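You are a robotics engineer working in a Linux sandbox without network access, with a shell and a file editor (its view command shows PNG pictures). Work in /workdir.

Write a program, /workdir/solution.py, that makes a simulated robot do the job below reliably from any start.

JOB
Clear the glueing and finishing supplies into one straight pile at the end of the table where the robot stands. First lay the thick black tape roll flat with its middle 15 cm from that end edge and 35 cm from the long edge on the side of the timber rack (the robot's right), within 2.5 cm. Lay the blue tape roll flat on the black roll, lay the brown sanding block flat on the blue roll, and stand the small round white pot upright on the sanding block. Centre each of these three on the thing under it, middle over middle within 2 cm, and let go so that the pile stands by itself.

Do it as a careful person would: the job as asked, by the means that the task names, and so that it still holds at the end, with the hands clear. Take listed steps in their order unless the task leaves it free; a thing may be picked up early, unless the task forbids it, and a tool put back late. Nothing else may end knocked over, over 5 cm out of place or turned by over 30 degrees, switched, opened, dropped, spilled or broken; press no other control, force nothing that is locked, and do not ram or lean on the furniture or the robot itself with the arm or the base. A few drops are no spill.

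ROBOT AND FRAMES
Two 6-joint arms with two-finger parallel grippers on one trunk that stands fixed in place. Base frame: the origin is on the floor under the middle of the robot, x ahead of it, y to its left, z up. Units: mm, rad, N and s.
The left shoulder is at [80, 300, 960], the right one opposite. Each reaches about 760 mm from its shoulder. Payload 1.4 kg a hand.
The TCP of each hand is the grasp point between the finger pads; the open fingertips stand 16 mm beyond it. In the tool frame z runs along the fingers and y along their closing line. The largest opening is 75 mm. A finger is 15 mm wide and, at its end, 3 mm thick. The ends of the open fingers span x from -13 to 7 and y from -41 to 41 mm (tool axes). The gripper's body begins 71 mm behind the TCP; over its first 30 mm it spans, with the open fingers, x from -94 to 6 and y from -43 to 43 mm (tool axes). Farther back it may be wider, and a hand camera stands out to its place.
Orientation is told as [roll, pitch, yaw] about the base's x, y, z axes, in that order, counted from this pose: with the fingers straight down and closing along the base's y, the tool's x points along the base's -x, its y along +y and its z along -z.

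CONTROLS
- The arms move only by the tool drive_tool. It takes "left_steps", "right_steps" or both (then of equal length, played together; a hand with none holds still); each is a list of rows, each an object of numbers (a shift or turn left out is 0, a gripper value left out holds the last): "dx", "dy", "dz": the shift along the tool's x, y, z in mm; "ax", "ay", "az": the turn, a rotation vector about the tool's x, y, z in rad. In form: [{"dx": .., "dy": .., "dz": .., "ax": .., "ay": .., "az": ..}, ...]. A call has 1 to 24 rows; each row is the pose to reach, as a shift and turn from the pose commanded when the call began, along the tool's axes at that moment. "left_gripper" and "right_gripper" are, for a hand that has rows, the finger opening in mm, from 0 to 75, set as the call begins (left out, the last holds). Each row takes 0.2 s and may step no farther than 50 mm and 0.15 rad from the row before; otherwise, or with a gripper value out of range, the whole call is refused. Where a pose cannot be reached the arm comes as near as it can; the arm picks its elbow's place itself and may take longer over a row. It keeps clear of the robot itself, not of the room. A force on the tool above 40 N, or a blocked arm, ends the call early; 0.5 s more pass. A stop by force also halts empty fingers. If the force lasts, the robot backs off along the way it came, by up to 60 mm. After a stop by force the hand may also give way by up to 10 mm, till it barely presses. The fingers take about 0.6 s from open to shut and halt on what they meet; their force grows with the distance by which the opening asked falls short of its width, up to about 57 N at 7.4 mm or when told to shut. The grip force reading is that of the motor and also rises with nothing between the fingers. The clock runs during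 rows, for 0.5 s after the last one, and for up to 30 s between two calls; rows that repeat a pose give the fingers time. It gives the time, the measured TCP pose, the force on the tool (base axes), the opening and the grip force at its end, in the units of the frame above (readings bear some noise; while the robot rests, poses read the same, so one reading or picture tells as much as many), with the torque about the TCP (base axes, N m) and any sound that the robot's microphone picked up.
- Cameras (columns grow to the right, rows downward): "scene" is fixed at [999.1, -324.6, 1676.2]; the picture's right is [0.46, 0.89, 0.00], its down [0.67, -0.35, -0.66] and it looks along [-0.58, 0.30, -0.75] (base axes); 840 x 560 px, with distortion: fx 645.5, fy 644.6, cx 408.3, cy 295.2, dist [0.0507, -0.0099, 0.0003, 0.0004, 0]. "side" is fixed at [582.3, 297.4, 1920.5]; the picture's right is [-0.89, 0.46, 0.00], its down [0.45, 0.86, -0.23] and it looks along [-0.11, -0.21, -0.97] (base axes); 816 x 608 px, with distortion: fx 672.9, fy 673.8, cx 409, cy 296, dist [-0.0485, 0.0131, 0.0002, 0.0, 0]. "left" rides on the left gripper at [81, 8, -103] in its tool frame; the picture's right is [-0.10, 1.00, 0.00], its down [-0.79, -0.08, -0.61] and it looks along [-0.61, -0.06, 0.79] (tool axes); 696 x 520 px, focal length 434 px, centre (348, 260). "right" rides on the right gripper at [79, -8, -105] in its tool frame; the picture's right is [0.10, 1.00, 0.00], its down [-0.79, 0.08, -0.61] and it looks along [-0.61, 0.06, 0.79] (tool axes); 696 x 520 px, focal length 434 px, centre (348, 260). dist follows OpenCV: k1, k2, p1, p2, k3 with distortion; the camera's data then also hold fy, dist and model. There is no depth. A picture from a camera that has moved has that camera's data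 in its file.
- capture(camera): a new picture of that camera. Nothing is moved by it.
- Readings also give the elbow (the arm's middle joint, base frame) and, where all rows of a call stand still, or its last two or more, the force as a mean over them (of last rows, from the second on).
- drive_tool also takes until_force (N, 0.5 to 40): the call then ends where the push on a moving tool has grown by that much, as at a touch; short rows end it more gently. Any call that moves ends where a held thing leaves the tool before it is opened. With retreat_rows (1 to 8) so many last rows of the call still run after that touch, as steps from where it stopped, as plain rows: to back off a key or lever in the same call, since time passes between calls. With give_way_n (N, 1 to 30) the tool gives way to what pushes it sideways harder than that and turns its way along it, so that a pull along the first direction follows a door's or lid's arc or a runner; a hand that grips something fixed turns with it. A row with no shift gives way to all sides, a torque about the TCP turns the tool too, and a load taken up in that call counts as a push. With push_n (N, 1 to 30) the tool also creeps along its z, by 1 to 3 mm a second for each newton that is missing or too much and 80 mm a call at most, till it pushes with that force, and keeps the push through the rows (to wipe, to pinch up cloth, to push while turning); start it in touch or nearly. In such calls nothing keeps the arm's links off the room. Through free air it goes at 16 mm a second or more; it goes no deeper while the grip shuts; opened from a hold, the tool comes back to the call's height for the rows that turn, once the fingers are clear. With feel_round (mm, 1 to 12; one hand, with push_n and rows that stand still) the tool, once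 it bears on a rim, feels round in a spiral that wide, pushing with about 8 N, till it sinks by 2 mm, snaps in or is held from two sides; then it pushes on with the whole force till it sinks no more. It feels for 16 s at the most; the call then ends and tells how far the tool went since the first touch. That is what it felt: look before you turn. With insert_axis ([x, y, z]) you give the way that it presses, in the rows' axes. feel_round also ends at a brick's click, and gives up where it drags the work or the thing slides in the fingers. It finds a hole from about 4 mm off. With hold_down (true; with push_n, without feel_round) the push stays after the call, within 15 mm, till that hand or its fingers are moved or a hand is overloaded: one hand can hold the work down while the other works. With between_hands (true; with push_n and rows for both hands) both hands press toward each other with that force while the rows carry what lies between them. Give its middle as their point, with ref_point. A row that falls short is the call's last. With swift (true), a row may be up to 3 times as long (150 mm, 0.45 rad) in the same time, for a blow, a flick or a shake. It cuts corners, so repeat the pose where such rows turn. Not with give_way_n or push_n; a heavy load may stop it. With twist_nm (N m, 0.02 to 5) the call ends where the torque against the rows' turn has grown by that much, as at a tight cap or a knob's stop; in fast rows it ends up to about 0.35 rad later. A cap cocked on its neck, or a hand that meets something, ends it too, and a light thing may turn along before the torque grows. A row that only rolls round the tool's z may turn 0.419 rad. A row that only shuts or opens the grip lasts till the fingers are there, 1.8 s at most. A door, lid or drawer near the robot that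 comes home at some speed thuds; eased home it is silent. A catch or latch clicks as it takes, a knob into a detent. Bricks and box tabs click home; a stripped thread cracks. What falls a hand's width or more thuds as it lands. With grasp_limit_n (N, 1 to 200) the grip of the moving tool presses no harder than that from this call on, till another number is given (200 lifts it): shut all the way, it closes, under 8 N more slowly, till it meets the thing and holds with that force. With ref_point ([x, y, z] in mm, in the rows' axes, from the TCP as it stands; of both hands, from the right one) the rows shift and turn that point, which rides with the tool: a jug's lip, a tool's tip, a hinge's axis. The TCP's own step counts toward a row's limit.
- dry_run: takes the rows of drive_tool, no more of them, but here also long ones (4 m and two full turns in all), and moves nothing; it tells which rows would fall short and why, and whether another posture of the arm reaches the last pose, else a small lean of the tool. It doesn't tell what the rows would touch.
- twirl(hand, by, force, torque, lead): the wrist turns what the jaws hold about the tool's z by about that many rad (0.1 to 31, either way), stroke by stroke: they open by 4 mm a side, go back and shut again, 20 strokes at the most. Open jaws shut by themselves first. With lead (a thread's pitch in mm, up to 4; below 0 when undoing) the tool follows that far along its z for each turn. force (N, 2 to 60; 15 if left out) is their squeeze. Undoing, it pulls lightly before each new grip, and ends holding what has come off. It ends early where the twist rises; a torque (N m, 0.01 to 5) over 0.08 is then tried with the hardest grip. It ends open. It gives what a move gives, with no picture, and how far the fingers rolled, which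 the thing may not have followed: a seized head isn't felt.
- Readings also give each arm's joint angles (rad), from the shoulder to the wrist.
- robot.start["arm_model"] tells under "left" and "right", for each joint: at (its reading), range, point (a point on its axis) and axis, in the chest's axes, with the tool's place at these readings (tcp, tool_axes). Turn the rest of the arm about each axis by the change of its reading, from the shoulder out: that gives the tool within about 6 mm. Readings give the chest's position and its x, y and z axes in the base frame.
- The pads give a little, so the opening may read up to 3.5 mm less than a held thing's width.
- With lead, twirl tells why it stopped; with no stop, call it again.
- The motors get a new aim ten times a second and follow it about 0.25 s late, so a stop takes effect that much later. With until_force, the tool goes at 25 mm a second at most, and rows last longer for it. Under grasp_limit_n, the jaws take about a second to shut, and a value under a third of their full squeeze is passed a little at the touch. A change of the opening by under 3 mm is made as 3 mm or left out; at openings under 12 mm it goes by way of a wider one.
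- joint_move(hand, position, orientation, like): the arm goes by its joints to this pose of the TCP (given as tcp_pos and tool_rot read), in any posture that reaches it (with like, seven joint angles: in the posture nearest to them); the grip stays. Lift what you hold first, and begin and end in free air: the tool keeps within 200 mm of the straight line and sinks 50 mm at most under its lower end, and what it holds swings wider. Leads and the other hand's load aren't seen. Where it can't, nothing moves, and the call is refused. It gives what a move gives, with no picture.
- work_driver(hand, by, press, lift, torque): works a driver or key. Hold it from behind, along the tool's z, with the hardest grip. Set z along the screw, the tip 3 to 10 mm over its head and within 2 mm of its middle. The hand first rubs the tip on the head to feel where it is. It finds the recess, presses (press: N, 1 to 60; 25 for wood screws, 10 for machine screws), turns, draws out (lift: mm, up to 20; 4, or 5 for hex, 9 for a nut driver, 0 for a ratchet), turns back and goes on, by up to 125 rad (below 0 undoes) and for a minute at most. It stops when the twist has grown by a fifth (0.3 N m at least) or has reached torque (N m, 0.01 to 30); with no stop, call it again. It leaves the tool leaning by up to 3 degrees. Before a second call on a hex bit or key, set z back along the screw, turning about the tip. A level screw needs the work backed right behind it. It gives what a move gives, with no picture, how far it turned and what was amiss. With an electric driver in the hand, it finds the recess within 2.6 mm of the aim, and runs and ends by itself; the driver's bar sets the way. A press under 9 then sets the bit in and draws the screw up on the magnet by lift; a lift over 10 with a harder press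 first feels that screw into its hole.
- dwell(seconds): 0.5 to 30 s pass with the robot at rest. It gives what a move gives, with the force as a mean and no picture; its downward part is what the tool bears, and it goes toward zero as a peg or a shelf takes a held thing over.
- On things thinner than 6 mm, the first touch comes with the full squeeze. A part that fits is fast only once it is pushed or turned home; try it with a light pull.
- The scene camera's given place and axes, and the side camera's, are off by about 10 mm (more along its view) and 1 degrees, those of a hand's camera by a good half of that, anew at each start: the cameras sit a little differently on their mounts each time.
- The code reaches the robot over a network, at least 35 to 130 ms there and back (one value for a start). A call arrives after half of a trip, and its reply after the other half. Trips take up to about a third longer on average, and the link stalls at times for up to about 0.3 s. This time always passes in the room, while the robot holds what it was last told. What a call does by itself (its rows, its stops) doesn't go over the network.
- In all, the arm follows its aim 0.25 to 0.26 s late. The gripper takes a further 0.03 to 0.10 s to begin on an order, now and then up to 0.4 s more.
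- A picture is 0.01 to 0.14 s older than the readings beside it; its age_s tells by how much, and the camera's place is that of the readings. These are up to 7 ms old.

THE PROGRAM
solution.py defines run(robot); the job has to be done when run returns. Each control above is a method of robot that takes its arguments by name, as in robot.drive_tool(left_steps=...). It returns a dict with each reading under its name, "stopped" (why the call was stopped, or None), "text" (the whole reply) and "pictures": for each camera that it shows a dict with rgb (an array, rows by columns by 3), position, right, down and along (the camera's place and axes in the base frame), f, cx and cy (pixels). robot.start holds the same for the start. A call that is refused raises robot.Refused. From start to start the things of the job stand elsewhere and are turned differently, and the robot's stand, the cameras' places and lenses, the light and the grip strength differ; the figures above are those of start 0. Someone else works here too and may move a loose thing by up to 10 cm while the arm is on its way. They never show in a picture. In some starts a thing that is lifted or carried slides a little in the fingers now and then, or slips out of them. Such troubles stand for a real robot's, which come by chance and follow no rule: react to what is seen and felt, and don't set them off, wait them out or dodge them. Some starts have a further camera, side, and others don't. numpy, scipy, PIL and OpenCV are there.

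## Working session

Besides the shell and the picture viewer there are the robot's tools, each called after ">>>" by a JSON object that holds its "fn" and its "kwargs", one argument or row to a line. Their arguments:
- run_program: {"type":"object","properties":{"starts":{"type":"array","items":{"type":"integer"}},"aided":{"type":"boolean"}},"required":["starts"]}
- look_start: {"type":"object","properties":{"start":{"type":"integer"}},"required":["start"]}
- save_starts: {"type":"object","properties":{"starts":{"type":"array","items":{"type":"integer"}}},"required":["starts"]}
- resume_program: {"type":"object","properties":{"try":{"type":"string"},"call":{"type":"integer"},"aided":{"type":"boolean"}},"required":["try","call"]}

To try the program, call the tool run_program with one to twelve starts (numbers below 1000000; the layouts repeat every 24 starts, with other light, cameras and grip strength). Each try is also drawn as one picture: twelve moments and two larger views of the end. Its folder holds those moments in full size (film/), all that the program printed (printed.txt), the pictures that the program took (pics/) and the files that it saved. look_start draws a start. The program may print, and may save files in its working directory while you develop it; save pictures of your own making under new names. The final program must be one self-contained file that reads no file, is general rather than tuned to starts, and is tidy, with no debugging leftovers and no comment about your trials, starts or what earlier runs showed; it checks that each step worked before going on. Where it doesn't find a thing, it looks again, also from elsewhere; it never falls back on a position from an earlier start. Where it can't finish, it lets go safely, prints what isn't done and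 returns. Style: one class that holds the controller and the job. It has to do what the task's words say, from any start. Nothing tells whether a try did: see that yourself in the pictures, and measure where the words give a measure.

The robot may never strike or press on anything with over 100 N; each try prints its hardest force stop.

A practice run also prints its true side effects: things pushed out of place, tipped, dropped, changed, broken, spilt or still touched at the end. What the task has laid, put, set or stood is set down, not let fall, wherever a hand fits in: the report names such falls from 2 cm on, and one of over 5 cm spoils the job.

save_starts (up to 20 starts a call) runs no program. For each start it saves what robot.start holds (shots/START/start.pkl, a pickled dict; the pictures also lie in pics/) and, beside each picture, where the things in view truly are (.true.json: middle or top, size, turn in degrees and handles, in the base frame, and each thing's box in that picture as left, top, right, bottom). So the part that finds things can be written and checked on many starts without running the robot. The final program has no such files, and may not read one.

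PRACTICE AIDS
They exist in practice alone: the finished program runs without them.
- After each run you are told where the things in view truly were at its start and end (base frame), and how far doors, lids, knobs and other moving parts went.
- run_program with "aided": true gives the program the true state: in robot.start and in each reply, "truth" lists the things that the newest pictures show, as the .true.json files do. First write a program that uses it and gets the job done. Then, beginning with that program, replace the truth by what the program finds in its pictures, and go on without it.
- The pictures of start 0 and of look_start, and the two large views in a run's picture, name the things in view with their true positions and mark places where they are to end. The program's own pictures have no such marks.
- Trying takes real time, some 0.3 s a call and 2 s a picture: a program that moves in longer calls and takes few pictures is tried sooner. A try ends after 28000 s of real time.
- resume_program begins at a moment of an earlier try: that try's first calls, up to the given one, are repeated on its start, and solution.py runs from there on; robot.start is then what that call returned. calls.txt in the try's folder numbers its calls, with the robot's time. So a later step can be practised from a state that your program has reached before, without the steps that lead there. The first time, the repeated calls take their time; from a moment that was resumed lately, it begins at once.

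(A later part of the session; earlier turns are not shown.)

>>> {"fn": "run_program", "kwargs": {
  "starts": [120,121,122,123,124,125,126,128,129,130,131,132]
}}

```text
start 120: the program ran to its end; ended at 203 s after 180 calls; force stops 0; side effects: none; picture: runs/023_start120/film.png
truly, at the start (base frame, mm): duct tape middle [623.0, -88.0, 924.0], turned -122.0 degrees; near table end top [540.0, 90.0, 900.0], turned -90.0 degrees; masking tape middle [649.0, 159.0, 912.0], turned -76.0 degrees; sanding block middle [499.0, 176.0, 915.0], turned 0.0 degrees; glue pot middle [447.0, -295.0, 923.0], turned -55.0 degrees; number 5 battery pack middle [539.0, 346.0, 925.0], turned 80.0 degrees; cordless screwdriver middle [536.0, 329.0, 1039.0], turned 80.0 degrees; cordless screwdriver trigger middle [541.0, 355.0, 1046.0], slid to -0.0 (shut 0.0, open 8.0); cordless screwdriver direction switch middle [533.0, 339.0, 1065.0], slid to 5.0 (shut -5.0, open 5.0); cordless screwdriver clutch ring middle [549.0, 400.0, 1098.0], turned to 270.0 degrees (shut 0.0, open 270.0); cordless screwdriver gear switch middle [538.0, 338.0, 1130.0], slid to 0.0 (shut 0.0, open 11.0); cordless screwdriver chuck middle [555.0, 437.0, 1098.0], turned to 0.0 degrees (shut 0.0, open 360.0)
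truly, at the end (base frame, mm): duct tape middle [552.0, -6.0, 924.0], turned -121.0 degrees; near table end top [540.0, 90.0, 900.0], turned -90.0 degrees; masking tape middle [552.0, -9.0, 960.0], turned -113.0 degrees; sanding block middle [555.0, -13.0, 988.0], turned -24.0 degrees; glue pot middle [559.0, -8.0, 1026.0], turned -17.0 degrees; cordless screwdriver direction switch middle [533.0, 339.0, 1065.0], slid to 5.0 (shut -5.0, open 5.0); cordless screwdriver middle [536.0, 329.0, 1039.0], turned 80.0 degrees; cordless screwdriver gear switch middle [538.0, 338.0, 1130.0], slid to 0.0 (shut 0.0, open 11.0); cordless screwdriver trigger middle [541.0, 355.0, 1046.0], slid to -0.0 (shut 0.0, open 8.0); cordless screwdriver clutch ring middle [549.0, 400.0, 1098.0], turned to 270.0 degrees (shut 0.0, open 270.0); number 5 battery pack middle [539.0, 346.0, 925.0], turned 80.0 degrees; cordless screwdriver chuck middle [555.0, 437.0, 1098.0], turned to 0.0 degrees (shut 0.0, open 360.0)
truly, parts that move: cordless screwdriver trigger slides from 0 (shut) to 8 (open) mm: -0 at the start, -0 to -0 on the way, -0 at the end; cordless screwdriver direction switch slides from -5 (shut) to 5 (open) mm: 5 at the start, 5 to 5 on the way, 5 at the end; cordless screwdriver clutch ring turns from 0 (shut) to 270 (open) degrees: 270 at the start, 270 to 270 on the way, 270 at the end; cordless screwdriver gear switch slides from 0 (shut) to 11 (open) mm: 0 at the start, 0 to 0 on the way, 0 at the end; cordless screwdriver chuck turns from 0 (shut) to 360 (open) degrees: 0 at the start, 0 to 0 on the way, 0 at the end
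The pile stands.

start 121: the program ran to its end; ended at 199 s after 183 calls; force stops 0; side effects: none; picture: runs/023_start121/film.png
truly, at the start (base frame, mm): duct tape middle [652.0, -57.0, 924.0], turned -150.0 degrees; near table end top [540.0, 90.0, 900.0], turned -90.0 degrees; masking tape middle [658.0, 150.0, 912.0], turned -90.0 degrees; sanding block middle [523.0, 225.0, 915.0], turned 0.0 degrees; glue pot middle [512.0, -229.0, 923.0], turned -7.0 degrees; number 5 battery pack middle [539.0, 346.0, 925.0], turned 80.0 degrees; cordless screwdriver middle [536.0, 329.0, 1039.0], turned 80.0 degrees; cordless screwdriver direction switch middle [533.0, 339.0, 1065.0], slid to 5.0 (shut -5.0, open 5.0); cordless screwdriver clutch ring middle [549.0, 400.0, 1098.0], turned to 270.0 degrees (shut 0.0, open 270.0); cordless screwdriver gear switch middle [538.0, 338.0, 1130.0], slid to 0.0 (shut 0.0, open 11.0); cordless screwdriver chuck middle [555.0, 437.0, 1098.0], turned to 0.0 degrees (shut 0.0, open 360.0)
truly, at the end (base frame, mm): duct tape middle [550.0, -9.0, 924.0], turned -147.0 degrees; near table end top [540.0, 90.0, 900.0], turned -90.0 degrees; masking tape middle [552.0, -10.0, 960.0], turned -120.0 degrees; sanding block middle [555.0, -14.0, 988.0], turned -33.0 degrees; glue pot middle [559.0, -12.0, 1026.0], turned 21.0 degrees; cordless screwdriver direction switch middle [533.0, 339.0, 1065.0], slid to 5.0 (shut -5.0, open 5.0); cordless screwdriver middle [536.0, 329.0, 1039.0], turned 80.0 degrees; cordless screwdriver gear switch middle [538.0, 338.0, 1130.0], slid to 0.0 (shut 0.0, open 11.0); cordless screwdriver clutch ring middle [549.0, 400.0, 1098.0], turned to 270.0 degrees (shut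 0.0, open 270.0); number 5 battery pack middle [539.0, 346.0, 925.0], turned 80.0 degrees; cordless screwdriver chuck middle [555.0, 437.0, 1098.0], turned to 0.0 degrees (shut 0.0, open 360.0)
truly, parts that move: cordless screwdriver direction switch slides from -5 (shut) to 5 (open) mm: 5 at the start, 5 to 5 on the way, 5 at the end; cordless screwdriver clutch ring turns from 0 (shut) to 270 (open) degrees: 270 at the start, 270 to 270 on the way, 270 at the end; cordless screwdriver gear switch slides from 0 (shut) to 11 (open) mm: 0 at the start, 0 to 0 on the way, 0 at the end; cordless screwdriver chuck turns from 0 (shut) to 360 (open) degrees: 0 at the start, 0 to 0 on the way, 0 at the end; cordless screwdriver trigger slides from 0 (shut) to 8 (open) mm: -0 at the start, -0 to -0 on the way, -0 at the end
The pile stands.

start 122: the program ran to its end; ended at 194 s after 181 calls; force stops 0; side effects: none; picture: runs/023_start122/film.png
truly, at the start (base frame, mm): duct tape middle [665.0, -170.0, 924.0], turned 101.0 degrees; near table end top [540.0, 90.0, 900.0], turned -90.0 degrees; masking tape middle [641.0, 190.0, 912.0], turned -152.0 degrees; sanding block middle [473.0, 222.0, 915.0], turned 0.0 degrees; glue pot middle [514.0, -198.0, 923.0], turned -94.0 degrees; number 5 battery pack middle [539.0, 346.0, 925.0], turned 80.0 degrees; cordless screwdriver middle [536.0, 329.0, 1039.0], turned 80.0 degrees; cordless screwdriver direction switch middle [533.0, 339.0, 1065.0], slid to 5.0 (shut -5.0, open 5.0); cordless screwdriver clutch ring middle [549.0, 400.0, 1098.0], turned to 270.0 degrees (shut 0.0, open 270.0); cordless screwdriver gear switch middle [538.0, 338.0, 1130.0], slid to 0.0 (shut 0.0, open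 11.0); cordless screwdriver chuck middle [555.0, 437.0, 1098.0], turned to 0.0 degrees (shut 0.0, open 360.0)
truly, at the end (base frame, mm): duct tape middle [548.0, -9.0, 924.0], turned 94.0 degrees; near table end top [540.0, 90.0, 900.0], turned -90.0 degrees; masking tape middle [550.0, -12.0, 960.0], turned 166.0 degrees; sanding block middle [551.0, -15.0, 988.0], turned -32.0 degrees; glue pot middle [555.0, -11.0, 1026.0], turned -82.0 degrees; cordless screwdriver direction switch middle [533.0, 339.0, 1065.0], slid to 5.0 (shut -5.0, open 5.0); cordless screwdriver middle [536.0, 329.0, 1039.0], turned 80.0 degrees; cordless screwdriver gear switch middle [538.0, 338.0, 1130.0], slid to 0.0 (shut 0.0, open 11.0); cordless screwdriver trigger middle [541.0, 355.0, 1046.0], slid to -0.0 (shut 0.0, open 8.0); cordless screwdriver clutch ring middle [549.0, 400.0, 1098.0], turned to 270.0 degrees (shut 0.0, open 270.0); number 5 battery pack middle [539.0, 346.0, 925.0], turned 80.0 degrees; cordless screwdriver chuck middle [555.0, 437.0, 1098.0], turned to 0.0 degrees (shut 0.0, open 360.0)
truly, parts that move: cordless screwdriver direction switch slides from -5 (shut) to 5 (open) mm: 5 at the start, 5 to 5 on the way, 5 at the end; cordless screwdriver clutch ring turns from 0 (shut) to 270 (open) degrees: 270 at the start, 270 to 270 on the way, 270 at the end; cordless screwdriver gear switch slides from 0 (shut) to 11 (open) mm: 0 at the start, 0 to 0 on the way, 0 at the end; cordless screwdriver chuck turns from 0 (shut) to 360 (open) degrees: 0 at the start, 0 to 0 on the way, 0 at the end; cordless screwdriver trigger slides from 0 (shut) to 8 (open) mm: -0 at the start, -0 to -0 on the way, -0 at the end
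The pile stands.

start 123: the program ran to its end; ended at 238 s after 216 calls; force stops 0; side effects: none; picture: runs/023_start123/film.png
truly, at the start (base frame, mm): duct tape middle [644.0, -201.0, 924.0], turned -119.0 degrees; near table end top [540.0, 90.0, 900.0], turned -90.0 degrees; masking tape middle [636.0, 200.0, 912.0], turned -2.0 degrees; sanding block middle [477.0, 118.0, 915.0], turned 0.0 degrees; glue pot middle [486.0, -297.0, 923.0], turned -120.0 degrees; number 5 battery pack middle [539.0, 346.0, 925.0], turned 80.0 degrees; cordless screwdriver middle [536.0, 329.0, 1039.0], turned 80.0 degrees; cordless screwdriver trigger middle [541.0, 355.0, 1046.0], slid to -0.0 (shut 0.0, open 8.0); cordless screwdriver direction switch middle [533.0, 339.0, 1065.0], slid to 5.0 (shut -5.0, open 5.0); cordless screwdriver clutch ring middle [549.0, 400.0, 1098.0], turned to 270.0 degrees (shut 0.0, open 270.0); cordless screwdriver gear switch middle [538.0, 338.0, 1130.0], slid to 0.0 (shut 0.0, open 11.0); cordless screwdriver chuck middle [555.0, 437.0, 1098.0], turned to 0.0 degrees (shut 0.0, open 360.0)
truly, at the end (base frame, mm): duct tape middle [550.0, -10.0, 924.0], turned -96.0 degrees; near table end top [540.0, 90.0, 900.0], turned -90.0 degrees; masking tape middle [551.0, -10.0, 960.0], turned -53.0 degrees; sanding block middle [554.0, -14.0, 988.0], turned -32.0 degrees; glue pot middle [557.0, -9.0, 1026.0], turned -100.0 degrees; cordless screwdriver direction switch middle [533.0, 339.0, 1065.0], slid to 5.0 (shut -5.0, open 5.0); cordless screwdriver middle [536.0, 329.0, 1039.0], turned 80.0 degrees; cordless screwdriver gear switch middle [538.0, 338.0, 1130.0], slid to 0.0 (shut 0.0, open 11.0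); cordless screwdriver trigger middle [541.0, 355.0, 1046.0], slid to -0.0 (shut 0.0, open 8.0); cordless screwdriver clutch ring middle [549.0, 400.0, 1098.0], turned to 270.0 degrees (shut 0.0, open 270.0); number 5 battery pack middle [539.0, 346.0, 925.0], turned 80.0 degrees; cordless screwdriver chuck middle [555.0, 437.0, 1098.0], turned to 0.0 degrees (shut 0.0, open 360.0)
truly, parts that move: cordless screwdriver trigger slides from 0 (shut) to 8 (open) mm: -0 at the start, -0 to -0 on the way, -0 at the end; cordless screwdriver direction switch slides from -5 (shut) to 5 (open) mm: 5 at the start, 5 to 5 on the way, 5 at the end; cordless screwdriver clutch ring turns from 0 (shut) to 270 (open) degrees: 270 at the start, 270 to 270 on the way, 270 at the end; cordless screwdriver gear switch slides from 0 (shut) to 11 (open) mm: 0 at the start, 0 to 0 on the way, 0 at the end; cordless screwdriver chuck turns from 0 (shut) to 360 (open) degrees: 0 at the start, 0 to 0 on the way, 0 at the end
The sanding block slipped out of the fingers.
The pile stands.

start 124: the program ran to its end; ended at 223 s after 206 calls; force stops 0; side effects: none; picture: runs/023_start124/film.png
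truly, at the start (base frame, mm): duct tape middle [638.0, -43.0, 924.0], turned -7.0 degrees; near table end top [540.0, 90.0, 900.0], turned -90.0 degrees; masking tape middle [638.0, 139.0, 912.0], turned 98.0 degrees; sanding block middle [479.0, 238.0, 915.0], turned 0.0 degrees; glue pot middle [578.0, -181.0, 923.0], turned 107.0 degrees; number 5 battery pack middle [539.0, 346.0, 925.0], turned 80.0 degrees; cordless screwdriver middle [536.0, 329.0, 1039.0], turned 80.0 degrees; cordless screwdriver direction switch middle [533.0, 339.0, 1065.0], slid to 5.0 (shut -5.0, open 5.0); cordless screwdriver clutch ring middle [549.0, 400.0, 1098.0], turned to 270.0 degrees (shut 0.0, open 270.0); cordless screwdriver gear switch middle [538.0, 338.0, 1130.0], slid to 0.0 (shut 0.0, open 11.0); cordless screwdriver chuck middle [555.0, 437.0, 1098.0], turned to 0.0 degrees (shut 0.0, open 360.0)
truly, at the end (base frame, mm): duct tape middle [551.0, -7.0, 924.0], turned -6.0 degrees; near table end top [540.0, 90.0, 900.0], turned -90.0 degrees; masking tape middle [550.0, -6.0, 960.0], turned 58.0 degrees; sanding block middle [557.0, -12.0, 988.0], turned -33.0 degrees; glue pot middle [558.0, -9.0, 1026.0], turned 118.0 degrees; cordless screwdriver direction switch middle [533.0, 339.0, 1065.0], slid to 5.0 (shut -5.0, open 5.0); cordless screwdriver middle [536.0, 329.0, 1039.0], turned 80.0 degrees; cordless screwdriver gear switch middle [538.0, 338.0, 1130.0], slid to 0.0 (shut 0.0, open 11.0); cordless screwdriver clutch ring middle [549.0, 400.0, 1098.0], turned to 270.0 degrees (shut 0.0, open 270.0); cordless screwdriver chuck middle [555.0, 437.0, 1098.0], turned to 0.0 degrees (shut 0.0, open 360.0); number 5 battery pack middle [539.0, 346.0,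 925.0], turned 80.0 degrees
truly, parts that move: cordless screwdriver direction switch slides from -5 (shut) to 5 (open) mm: 5 at the start, 5 to 5 on the way, 5 at the end; cordless screwdriver clutch ring turns from 0 (shut) to 270 (open) degrees: 270 at the start, 270 to 270 on the way, 270 at the end; cordless screwdriver gear switch slides from 0 (shut) to 11 (open) mm: 0 at the start, 0 to 0 on the way, 0 at the end; cordless screwdriver chuck turns from 0 (shut) to 360 (open) degrees: 0 at the start, 0 to 0 on the way, 0 at the end
The blue tape roll slipped out of the fingers.
The pile stands.

start 125: the program ran to its end; ended at 190 s after 174 calls; force stops 0; side effects: none; picture: runs/023_start125/film.png
truly, at the start (base frame, mm): duct tape middle [658.0, -115.0, 924.0], turned -146.0 degrees; near table end top [540.0, 90.0, 900.0], turned -90.0 degrees; masking tape middle [663.0, 186.0, 912.0], turned 47.0 degrees; sanding block middle [501.0, 153.0, 915.0], turned 0.0 degrees; glue pot middle [511.0, -167.0, 923.0], turned 4.0 degrees; number 5 battery pack middle [539.0, 346.0, 925.0], turned 80.0 degrees; cordless screwdriver middle [536.0, 329.0, 1039.0], turned 80.0 degrees; cordless screwdriver trigger middle [541.0, 355.0, 1046.0], slid to -0.0 (shut 0.0, open 8.0); cordless screwdriver direction switch middle [533.0, 339.0, 1065.0], slid to 5.0 (shut -5.0, open 5.0); cordless screwdriver clutch ring middle [549.0, 400.0, 1098.0], turned to 270.0 degrees (shut 0.0, open 270.0); cordless screwdriver gear switch middle [538.0, 338.0, 1130.0], slid to 0.0 (shut 0.0, open 11.0); cordless screwdriver chuck middle [555.0, 437.0, 1098.0], turned to 0.0 degrees (shut 0.0, open 360.0)
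truly, at the end (base frame, mm): duct tape middle [554.0, -10.0, 924.0], turned -145.0 degrees; near table end top [540.0, 90.0, 900.0], turned -90.0 degrees; masking tape middle [555.0, -12.0, 960.0], turned 31.0 degrees; sanding block middle [555.0, -14.0, 988.0], turned -22.0 degrees; glue pot middle [557.0, -10.0, 1026.0], turned 2.0 degrees; cordless screwdriver direction switch middle [533.0, 339.0, 1065.0], slid to 5.0 (shut -5.0, open 5.0); cordless screwdriver middle [536.0, 329.0, 1039.0], turned 80.0 degrees; cordless screwdriver gear switch middle [538.0, 338.0, 1130.0], slid to 0.0 (shut 0.0, open 11.0); cordless screwdriver trigger middle [541.0, 355.0, 1046.0], slid to -0.0 (shut 0.0, open 8.0); cordless screwdriver clutch ring middle [549.0, 400.0, 1098.0], turned to 270.0 degrees (shut 0.0, open 270.0); cordless screwdriver chuck middle [555.0, 437.0, 1098.0], turned to 0.0 degrees (shut 0.0, open 360.0); number 5 battery pack middle [539.0, 346.0, 925.0], turned 80.0 degrees
truly, parts that move: cordless screwdriver trigger slides from 0 (shut) to 8 (open) mm: -0 at the start, -0 to -0 on the way, -0 at the end; cordless screwdriver direction switch slides from -5 (shut) to 5 (open) mm: 5 at the start, 5 to 5 on the way, 5 at the end; cordless screwdriver clutch ring turns from 0 (shut) to 270 (open) degrees: 270 at the start, 270 to 270 on the way, 270 at the end; cordless screwdriver gear switch slides from 0 (shut) to 11 (open) mm: 0 at the start, 0 to 0 on the way, 0 at the end; cordless screwdriver chuck turns from 0 (shut) to 360 (open) degrees: 0 at the start, 0 to 0 on the way, 0 at the end
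The pile stands.

start 126: the program ran to its end; ended at 230 s after 209 calls; force stops 0; side effects: none; picture: runs/023_start126/film.png
truly, at the start (base frame, mm): duct tape middle [608.0, -191.0, 924.0], turned -2.0 degrees; near table end top [540.0, 140.0, 900.0], turned -90.0 degrees; masking tape middle [669.0, 240.0, 912.0], turned -14.0 degrees; sanding block middle [530.0, 145.0, 915.0], turned 0.0 degrees; glue pot middle [438.0, -171.0, 923.0], turned 158.0 degrees; number 5 battery pack middle [539.0, 396.0, 925.0], turned 80.0 degrees; cordless screwdriver middle [536.0, 379.0, 1039.0], turned 80.0 degrees; cordless screwdriver direction switch middle [533.0, 389.0, 1065.0], slid to 5.0 (shut -5.0, open 5.0); cordless screwdriver trigger middle [541.0, 405.0, 1046.0], slid to -0.0 (shut 0.0, open 8.0); cordless screwdriver gear switch middle [538.0, 388.0, 1130.0], slid to 0.0 (shut 0.0, open 11.0); cordless screwdriver clutch ring middle [549.0, 450.0, 1098.0], turned to 270.0 degrees (shut 0.0, open 270.0); cordless screwdriver chuck middle [555.0, 487.0, 1098.0], turned to 0.0 degrees (shut 0.0, open 360.0)
truly, at the end (base frame, mm): duct tape middle [551.0, 42.0, 924.0], turned 20.0 degrees; near table end top [540.0, 140.0, 900.0], turned -90.0 degrees; masking tape middle [553.0, 38.0, 960.0], turned -34.0 degrees; sanding block middle [557.0, 34.0, 988.0], turned -27.0 degrees; glue pot middle [560.0, 34.0, 1026.0], turned 176.0 degrees; cordless screwdriver middle [536.0, 379.0, 1039.0], turned 80.0 degrees; cordless screwdriver direction switch middle [533.0, 389.0, 1065.0], slid to 5.0 (shut -5.0, open 5.0); cordless screwdriver gear switch middle [538.0, 388.0, 1130.0], slid to 0.0 (shut 0.0, open 11.0); cordless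 screwdriver trigger middle [541.0, 405.0, 1046.0], slid to -0.0 (shut 0.0, open 8.0); cordless screwdriver clutch ring middle [549.0, 450.0, 1098.0], turned to 270.0 degrees (shut 0.0, open 270.0); number 5 battery pack middle [539.0, 396.0, 925.0], turned 80.0 degrees; cordless screwdriver chuck middle [555.0, 487.0, 1098.0], turned to 0.0 degrees (shut 0.0, open 360.0)
truly, parts that move: cordless screwdriver direction switch slides from -5 (shut) to 5 (open) mm: 5 at the start, 5 to 5 on the way, 5 at the end; cordless screwdriver trigger slides from 0 (shut) to 8 (open) mm: -0 at the start, -0 to -0 on the way, -0 at the end; cordless screwdriver gear switch slides from 0 (shut) to 11 (open) mm: 0 at the start, 0 to 0 on the way, 0 at the end; cordless screwdriver clutch ring turns from 0 (shut) to 270 (open) degrees: 270 at the start, 270 to 270 on the way, 270 at the end; cordless screwdriver chuck turns from 0 (shut) to 360 (open) degrees: 0 at the start, 0 to 0 on the way, 0 at the end
The pile stands.

start 128: the program ran to its end; ended at 243 s after 215 calls; force stops 0; side effects: none; picture: runs/023_start128/film.png
truly, at the start (base frame, mm): duct tape middle [662.0, -123.0, 924.0], turned -18.0 degrees; near table end top [540.0, 40.0, 900.0], turned -90.0 degrees; masking tape middle [668.0, 96.0, 912.0], turned -169.0 degrees; sanding block middle [474.0, 126.0, 915.0], turned 0.0 degrees; glue pot middle [491.0, -283.0, 923.0], turned 28.0 degrees; number 5 battery pack middle [539.0, 296.0, 925.0], turned 80.0 degrees; cordless screwdriver middle [536.0, 279.0, 1039.0], turned 80.0 degrees; cordless screwdriver direction switch middle [533.0, 289.0, 1065.0], slid to 5.0 (shut -5.0, open 5.0); cordless screwdriver clutch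 ring middle [549.0, 350.0, 1098.0], turned to 270.0 degrees (shut 0.0, open 270.0); cordless screwdriver gear switch middle [538.0, 288.0, 1130.0], slid to 0.0 (shut 0.0, open 11.0); cordless screwdriver chuck middle [555.0, 387.0, 1098.0], turned to 0.0 degrees (shut 0.0, open 360.0)
truly, at the end (base frame, mm): duct tape middle [554.0, -56.0, 924.0], turned 1.0 degrees; near table end top [540.0, 40.0, 900.0], turned -90.0 degrees; masking tape middle [557.0, -58.0, 960.0], turned -172.0 degrees; sanding block middle [561.0, -58.0, 988.0], turned 24.0 degrees; glue pot middle [564.0, -54.0, 1026.0], turned 49.0 degrees; cordless screwdriver direction switch middle [533.0, 289.0, 1065.0], slid to 5.0 (shut -5.0, open 5.0); cordless screwdriver gear switch middle [538.0, 288.0, 1130.0], slid to 0.0 (shut 0.0, open 11.0); cordless screwdriver middle [536.0, 279.0, 1039.0], turned 80.0 degrees; cordless screwdriver trigger middle [541.0, 305.0, 1046.0], slid to -0.0 (shut 0.0, open 8.0); cordless screwdriver clutch ring middle [549.0, 350.0, 1098.0], turned to 270.0 degrees (shut 0.0, open 270.0); cordless screwdriver chuck middle [555.0, 387.0, 1098.0], turned to 0.0 degrees (shut 0.0, open 360.0); number 5 battery pack middle [539.0, 296.0, 925.0], turned 80.0 degrees
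truly, parts that move: cordless screwdriver direction switch slides from -5 (shut) to 5 (open) mm: 5 at the start, 5 to 5 on the way, 5 at the end; cordless screwdriver clutch ring turns from 0 (shut) to 270 (open) degrees: 270 at the start, 270 to 270 on the way, 270 at the end; cordless screwdriver gear switch slides from 0 (shut) to 11 (open) mm: 0 at the start, 0 to 0 on the way, 0 at the end; cordless screwdriver chuck turns from 0 (shut) to 360 (open) degrees: 0 at the start, 0 to 0 on the way, 0 at the end; cordless screwdriver trigger slides from 0 (shut) to 8 (open) mm: -0 at the start, -0 to -0 on the way, -0 at the end
The pile stands.

start 129: the program ran to its end; ended at 206 s after 182 calls; force stops 0; side effects: none; picture: runs/023_start129/film.png
truly, at the start (base frame, mm): duct tape middle [693.0, -120.0, 924.0], turned 114.0 degrees; near table end top [590.0, 90.0, 900.0], turned -90.0 degrees; masking tape middle [692.0, 153.0, 912.0], turned 174.0 degrees; sanding block middle [549.0, 231.0, 915.0], turned 0.0 degrees; glue pot middle [554.0, -243.0, 923.0], turned 98.0 degrees; number 5 battery pack middle [589.0, 346.0, 925.0], turned 80.0 degrees; cordless screwdriver middle [586.0, 329.0, 1039.0], turned 80.0 degrees; cordless screwdriver clutch ring middle [599.0, 400.0, 1098.0], turned to 270.0 degrees (shut 0.0, open 270.0); cordless screwdriver gear switch middle [588.0, 338.0, 1130.0], slid to 0.0 (shut 0.0, open 11.0); cordless screwdriver chuck middle [605.0, 437.0, 1098.0], turned to 0.0 degrees (shut 0.0, open 360.0)
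truly, at the end (base frame, mm): duct tape middle [601.0, -8.0, 924.0], turned 110.0 degrees; near table end top [590.0, 90.0, 900.0], turned -90.0 degrees; masking tape middle [600.0, -10.0, 960.0], turned 143.0 degrees; sanding block middle [604.0, -14.0, 988.0], turned -33.0 degrees; glue pot middle [604.0, -13.0, 1026.0], turned 122.0 degrees; cordless screwdriver middle [586.0, 329.0, 1039.0], turned 80.0 degrees; cordless screwdriver gear switch middle [588.0, 338.0, 1130.0], slid to 0.0 (shut 0.0, open 11.0); cordless screwdriver clutch ring middle [599.0, 400.0, 1098.0], turned to 270.0 degrees (shut 0.0, open 270.0); number 5 battery pack middle [589.0, 346.0, 925.0], turned 80.0 degrees; cordless screwdriver chuck middle [605.0, 437.0, 1098.0], turned to 0.0 degrees (shut 0.0, open 360.0)
truly, parts that move: cordless screwdriver clutch ring turns from 0 (shut) to 270 (open) degrees: 270 at the start, 270 to 270 on the way, 270 at the end; cordless screwdriver gear switch slides from 0 (shut) to 11 (open) mm: 0 at the start, 0 to 0 on the way, 0 at the end; cordless screwdriver chuck turns from 0 (shut) to 360 (open) degrees: 0 at the start, 0 to 0 on the way, 0 at the end; cordless screwdriver trigger slides from 0 (shut) to 8 (open) mm: -0 at the start, -0 to -0 on the way, -0 at the end; cordless screwdriver direction switch slides from -5 (shut) to 5 (open) mm: 5 at the start, 5 to 5 on the way, 5 at the end
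The pile stands.

start 130: the program ran to its end; ended at 208 s after 188 calls; force stops 0; side effects: none; picture: runs/023_start130/film.png
truly, at the start (base frame, mm): duct tape middle [629.0, -272.0, 924.0], turned 179.0 degrees; near table end top [540.0, 40.0, 900.0], turned -90.0 degrees; masking tape middle [669.0, 140.0, 912.0], turned -102.0 degrees; sanding block middle [443.0, 116.0, 915.0], turned 0.0 degrees; glue pot middle [459.0, -292.0, 923.0], turned -7.0 degrees; number 5 battery pack middle [539.0, 296.0, 925.0], turned 80.0 degrees; cordless screwdriver middle [536.0, 279.0, 1039.0], turned 80.0 degrees; cordless screwdriver trigger middle [541.0, 305.0, 1046.0], slid to -0.0 (shut 0.0, open 8.0); cordless screwdriver direction switch middle [533.0, 289.0, 1065.0], slid to 5.0 (shut -5.0, open 5.0); cordless screwdriver clutch ring middle [549.0, 350.0, 1098.0], turned to 270.0 degrees (shut 0.0, open 270.0); cordless screwdriver gear switch middle [538.0, 288.0, 1130.0], slid to 0.0 (shut 0.0, open 11.0); cordless screwdriver chuck middle [555.0, 387.0, 1098.0], turned to 0.0 degrees (shut 0.0, open 360.0)
truly, at the end (base frame, mm): duct tape middle [550.0, -55.0, 924.0], turned -151.0 degrees; near table end top [540.0, 40.0, 900.0], turned -90.0 degrees; masking tape middle [547.0, -54.0, 960.0], turned -125.0 degrees; sanding block middle [548.0, -57.0, 988.0], turned -15.0 degrees; glue pot middle [551.0, -54.0, 1026.0], turned 12.0 degrees; cordless screwdriver direction switch middle [533.0, 289.0, 1065.0], slid to 5.0 (shut -5.0, open 5.0); cordless screwdriver middle [536.0, 279.0, 1039.0], turned 80.0 degrees; cordless screwdriver gear switch middle [538.0, 288.0, 1130.0], slid to 0.0 (shut 0.0, open 11.0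); cordless screwdriver trigger middle [541.0, 305.0, 1046.0], slid to -0.0 (shut 0.0, open 8.0); cordless screwdriver clutch ring middle [549.0, 350.0, 1098.0], turned to 270.0 degrees (shut 0.0, open 270.0); cordless screwdriver chuck middle [555.0, 387.0, 1098.0], turned to 0.0 degrees (shut 0.0, open 360.0); number 5 battery pack middle [539.0, 296.0, 925.0], turned 80.0 degrees
truly, parts that move: cordless screwdriver trigger slides from 0 (shut) to 8 (open) mm: -0 at the start, -0 to -0 on the way, -0 at the end; cordless screwdriver direction switch slides from -5 (shut) to 5 (open) mm: 5 at the start, 5 to 5 on the way, 5 at the end; cordless screwdriver clutch ring turns from 0 (shut) to 270 (open) degrees: 270 at the start, 270 to 270 on the way, 270 at the end; cordless screwdriver gear switch slides from 0 (shut) to 11 (open) mm: 0 at the start, 0 to 0 on the way, 0 at the end; cordless screwdriver chuck turns from 0 (shut) to 360 (open) degrees: 0 at the start, 0 to 0 on the way, 0 at the end
The pile stands.

start 131: the program ran to its end; ended at 198 s after 187 calls; force stops 0; side effects: none; picture: runs/023_start131/film.png
truly, at the start (base frame, mm): duct tape middle [631.0, -116.0, 924.0], turned 52.0 degrees; near table end top [540.0, 90.0, 900.0], turned -90.0 degrees; masking tape middle [664.0, 180.0, 912.0], turned -108.0 degrees; sanding block middle [482.0, 153.0, 915.0], turned 0.0 degrees; glue pot middle [504.0, -269.0, 923.0], turned -135.0 degrees; number 5 battery pack middle [539.0, 346.0, 925.0], turned 80.0 degrees; cordless screwdriver middle [536.0, 329.0, 1039.0], turned 80.0 degrees; cordless screwdriver trigger middle [541.0, 355.0, 1046.0], slid to -0.0 (shut 0.0, open 8.0); cordless screwdriver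 direction switch middle [533.0, 339.0, 1065.0], slid to 5.0 (shut -5.0, open 5.0); cordless screwdriver clutch ring middle [549.0, 400.0, 1098.0], turned to 270.0 degrees (shut 0.0, open 270.0); cordless screwdriver gear switch middle [538.0, 338.0, 1130.0], slid to 0.0 (shut 0.0, open 11.0); cordless screwdriver chuck middle [555.0, 437.0, 1098.0], turned to 0.0 degrees (shut 0.0, open 360.0)
truly, at the end (base frame, mm): duct tape middle [554.0, -7.0, 924.0], turned 72.0 degrees; near table end top [540.0, 90.0, 900.0], turned -90.0 degrees; masking tape middle [551.0, -6.0, 960.0], turned -115.0 degrees; sanding block middle [556.0, -6.0, 988.0], turned -23.0 degrees; glue pot middle [553.0, -6.0, 1026.0], turned -130.0 degrees; cordless screwdriver direction switch middle [533.0, 339.0, 1065.0], slid to 5.0 (shut -5.0, open 5.0); cordless screwdriver middle [536.0, 329.0, 1039.0], turned 80.0 degrees; cordless screwdriver gear switch middle [538.0, 338.0, 1130.0], slid to 0.0 (shut 0.0, open 11.0); cordless screwdriver trigger middle [541.0, 355.0, 1046.0], slid to -0.0 (shut 0.0, open 8.0); cordless screwdriver clutch ring middle [549.0, 400.0, 1098.0], turned to 270.0 degrees (shut 0.0, open 270.0); number 5 battery pack middle [539.0, 346.0, 925.0], turned 80.0 degrees; cordless screwdriver chuck middle [555.0, 437.0, 1098.0], turned to 0.0 degrees (shut 0.0, open 360.0)
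truly, parts that move: cordless screwdriver trigger slides from 0 (shut) to 8 (open) mm: -0 at the start, -0 to -0 on the way, -0 at the end; cordless screwdriver direction switch slides from -5 (shut) to 5 (open) mm: 5 at the start, 5 to 5 on the way, 5 at the end; cordless screwdriver clutch ring turns from 0 (shut) to 270 (open) degrees: 270 at the start, 270 to 270 on the way, 270 at the end; cordless screwdriver gear switch slides from 0 (shut) to 11 (open) mm: 0 at the start, 0 to 0 on the way, 0 at the end; cordless screwdriver chuck turns from 0 (shut) to 360 (open) degrees: 0 at the start, 0 to 0 on the way, 0 at the end
The pile stands.

start 132: the program ran to its end; ended at 257 s after 245 calls; force stops 0; side effects: none; picture: runs/023_start132/film.png
truly, at the start (base frame, mm): duct tape middle [647.0, -140.0, 924.0], turned -19.0 degrees; near table end top [540.0, 40.0, 900.0], turned -90.0 degrees; masking tape middle [650.0, 133.0, 912.0], turned -172.0 degrees; sanding block middle [462.0, 88.0, 915.0], turned 0.0 degrees; glue pot middle [437.0, -259.0, 923.0], turned 179.0 degrees; number 5 battery pack middle [539.0, 296.0, 925.0], turned 80.0 degrees; cordless screwdriver middle [536.0, 279.0, 1039.0], turned 80.0 degrees; cordless screwdriver clutch ring middle [549.0, 350.0, 1098.0], turned to 270.0 degrees (shut 0.0, open 270.0); cordless screwdriver gear switch middle [538.0, 288.0, 1130.0], slid to 0.0 (shut 0.0, open 11.0); cordless screwdriver chuck middle [555.0, 387.0, 1098.0], turned to 0.0 degrees (shut 0.0, open 360.0)
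truly, at the end (base frame, mm): duct tape middle [555.0, -57.0, 924.0], turned -25.0 degrees; near table end top [540.0, 40.0, 900.0], turned -90.0 degrees; masking tape middle [558.0, -59.0, 960.0], turned 170.0 degrees; sanding block middle [559.0, -59.0, 988.0], turned 24.0 degrees; glue pot middle [562.0, -57.0, 1026.0], turned -160.0 degrees; cordless screwdriver direction switch middle [533.0, 289.0, 1065.0], slid to 5.0 (shut -5.0, open 5.0); cordless screwdriver gear switch middle [538.0, 288.0, 1130.0], slid to 0.0 (shut 0.0, open 11.0); cordless screwdriver middle [536.0, 279.0, 1039.0], turned 80.0 degrees; cordless screwdriver trigger middle [541.0, 305.0, 1046.0], slid to -0.0 (shut 0.0, open 8.0); cordless screwdriver clutch ring middle [549.0, 350.0, 1098.0], turned to 270.0 degrees (shut 0.0, open 270.0); cordless screwdriver chuck middle [555.0, 387.0, 1098.0], turned to 0.0 degrees (shut 0.0, open 360.0); number 5 battery pack middle [539.0, 296.0, 925.0], turned 80.0 degrees
truly, parts that move: cordless screwdriver clutch ring turns from 0 (shut) to 270 (open) degrees: 270 at the start, 270 to 270 on the way, 270 at the end; cordless screwdriver gear switch slides from 0 (shut) to 11 (open) mm: 0 at the start, 0 to 0 on the way, 0 at the end; cordless screwdriver chuck turns from 0 (shut) to 360 (open) degrees: 0 at the start, 0 to 0 on the way, 0 at the end; cordless screwdriver direction switch slides from -5 (shut) to 5 (open) mm: 5 at the start, 5 to 5 on the way, 5 at the end; cordless screwdriver trigger slides from 0 (shut) to 8 (open) mm: -0 at the start, -0 to -0 on the way, -0 at the end
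The pile stands.
```

View /workdir/runs/023_start123/film.png

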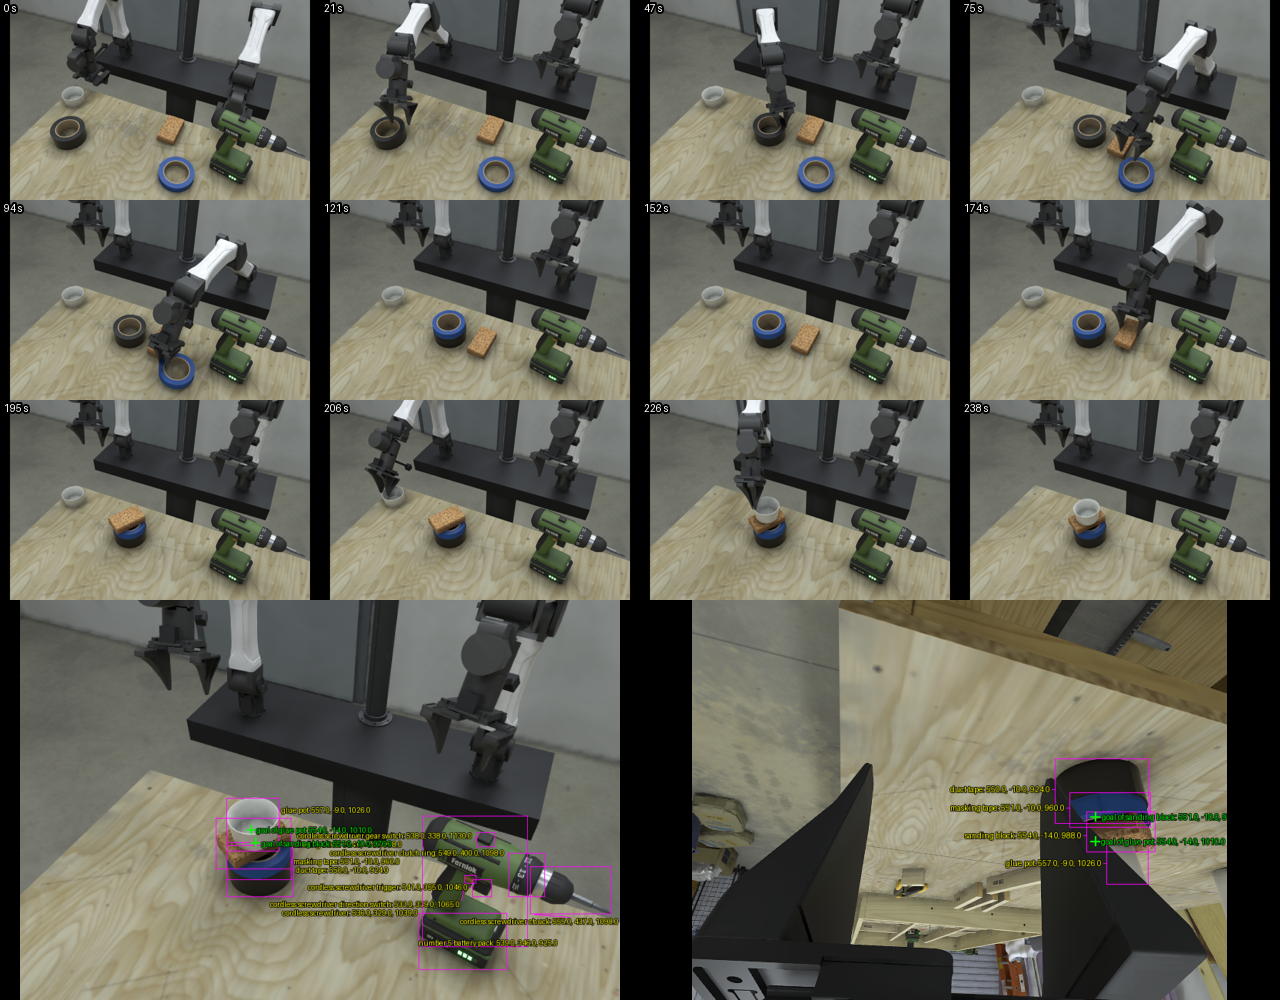

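>>> {"fn": "run_program", "kwargs": {
  "starts": [127]
}}

```text
start 127: the simulator could not run this start; take another
```

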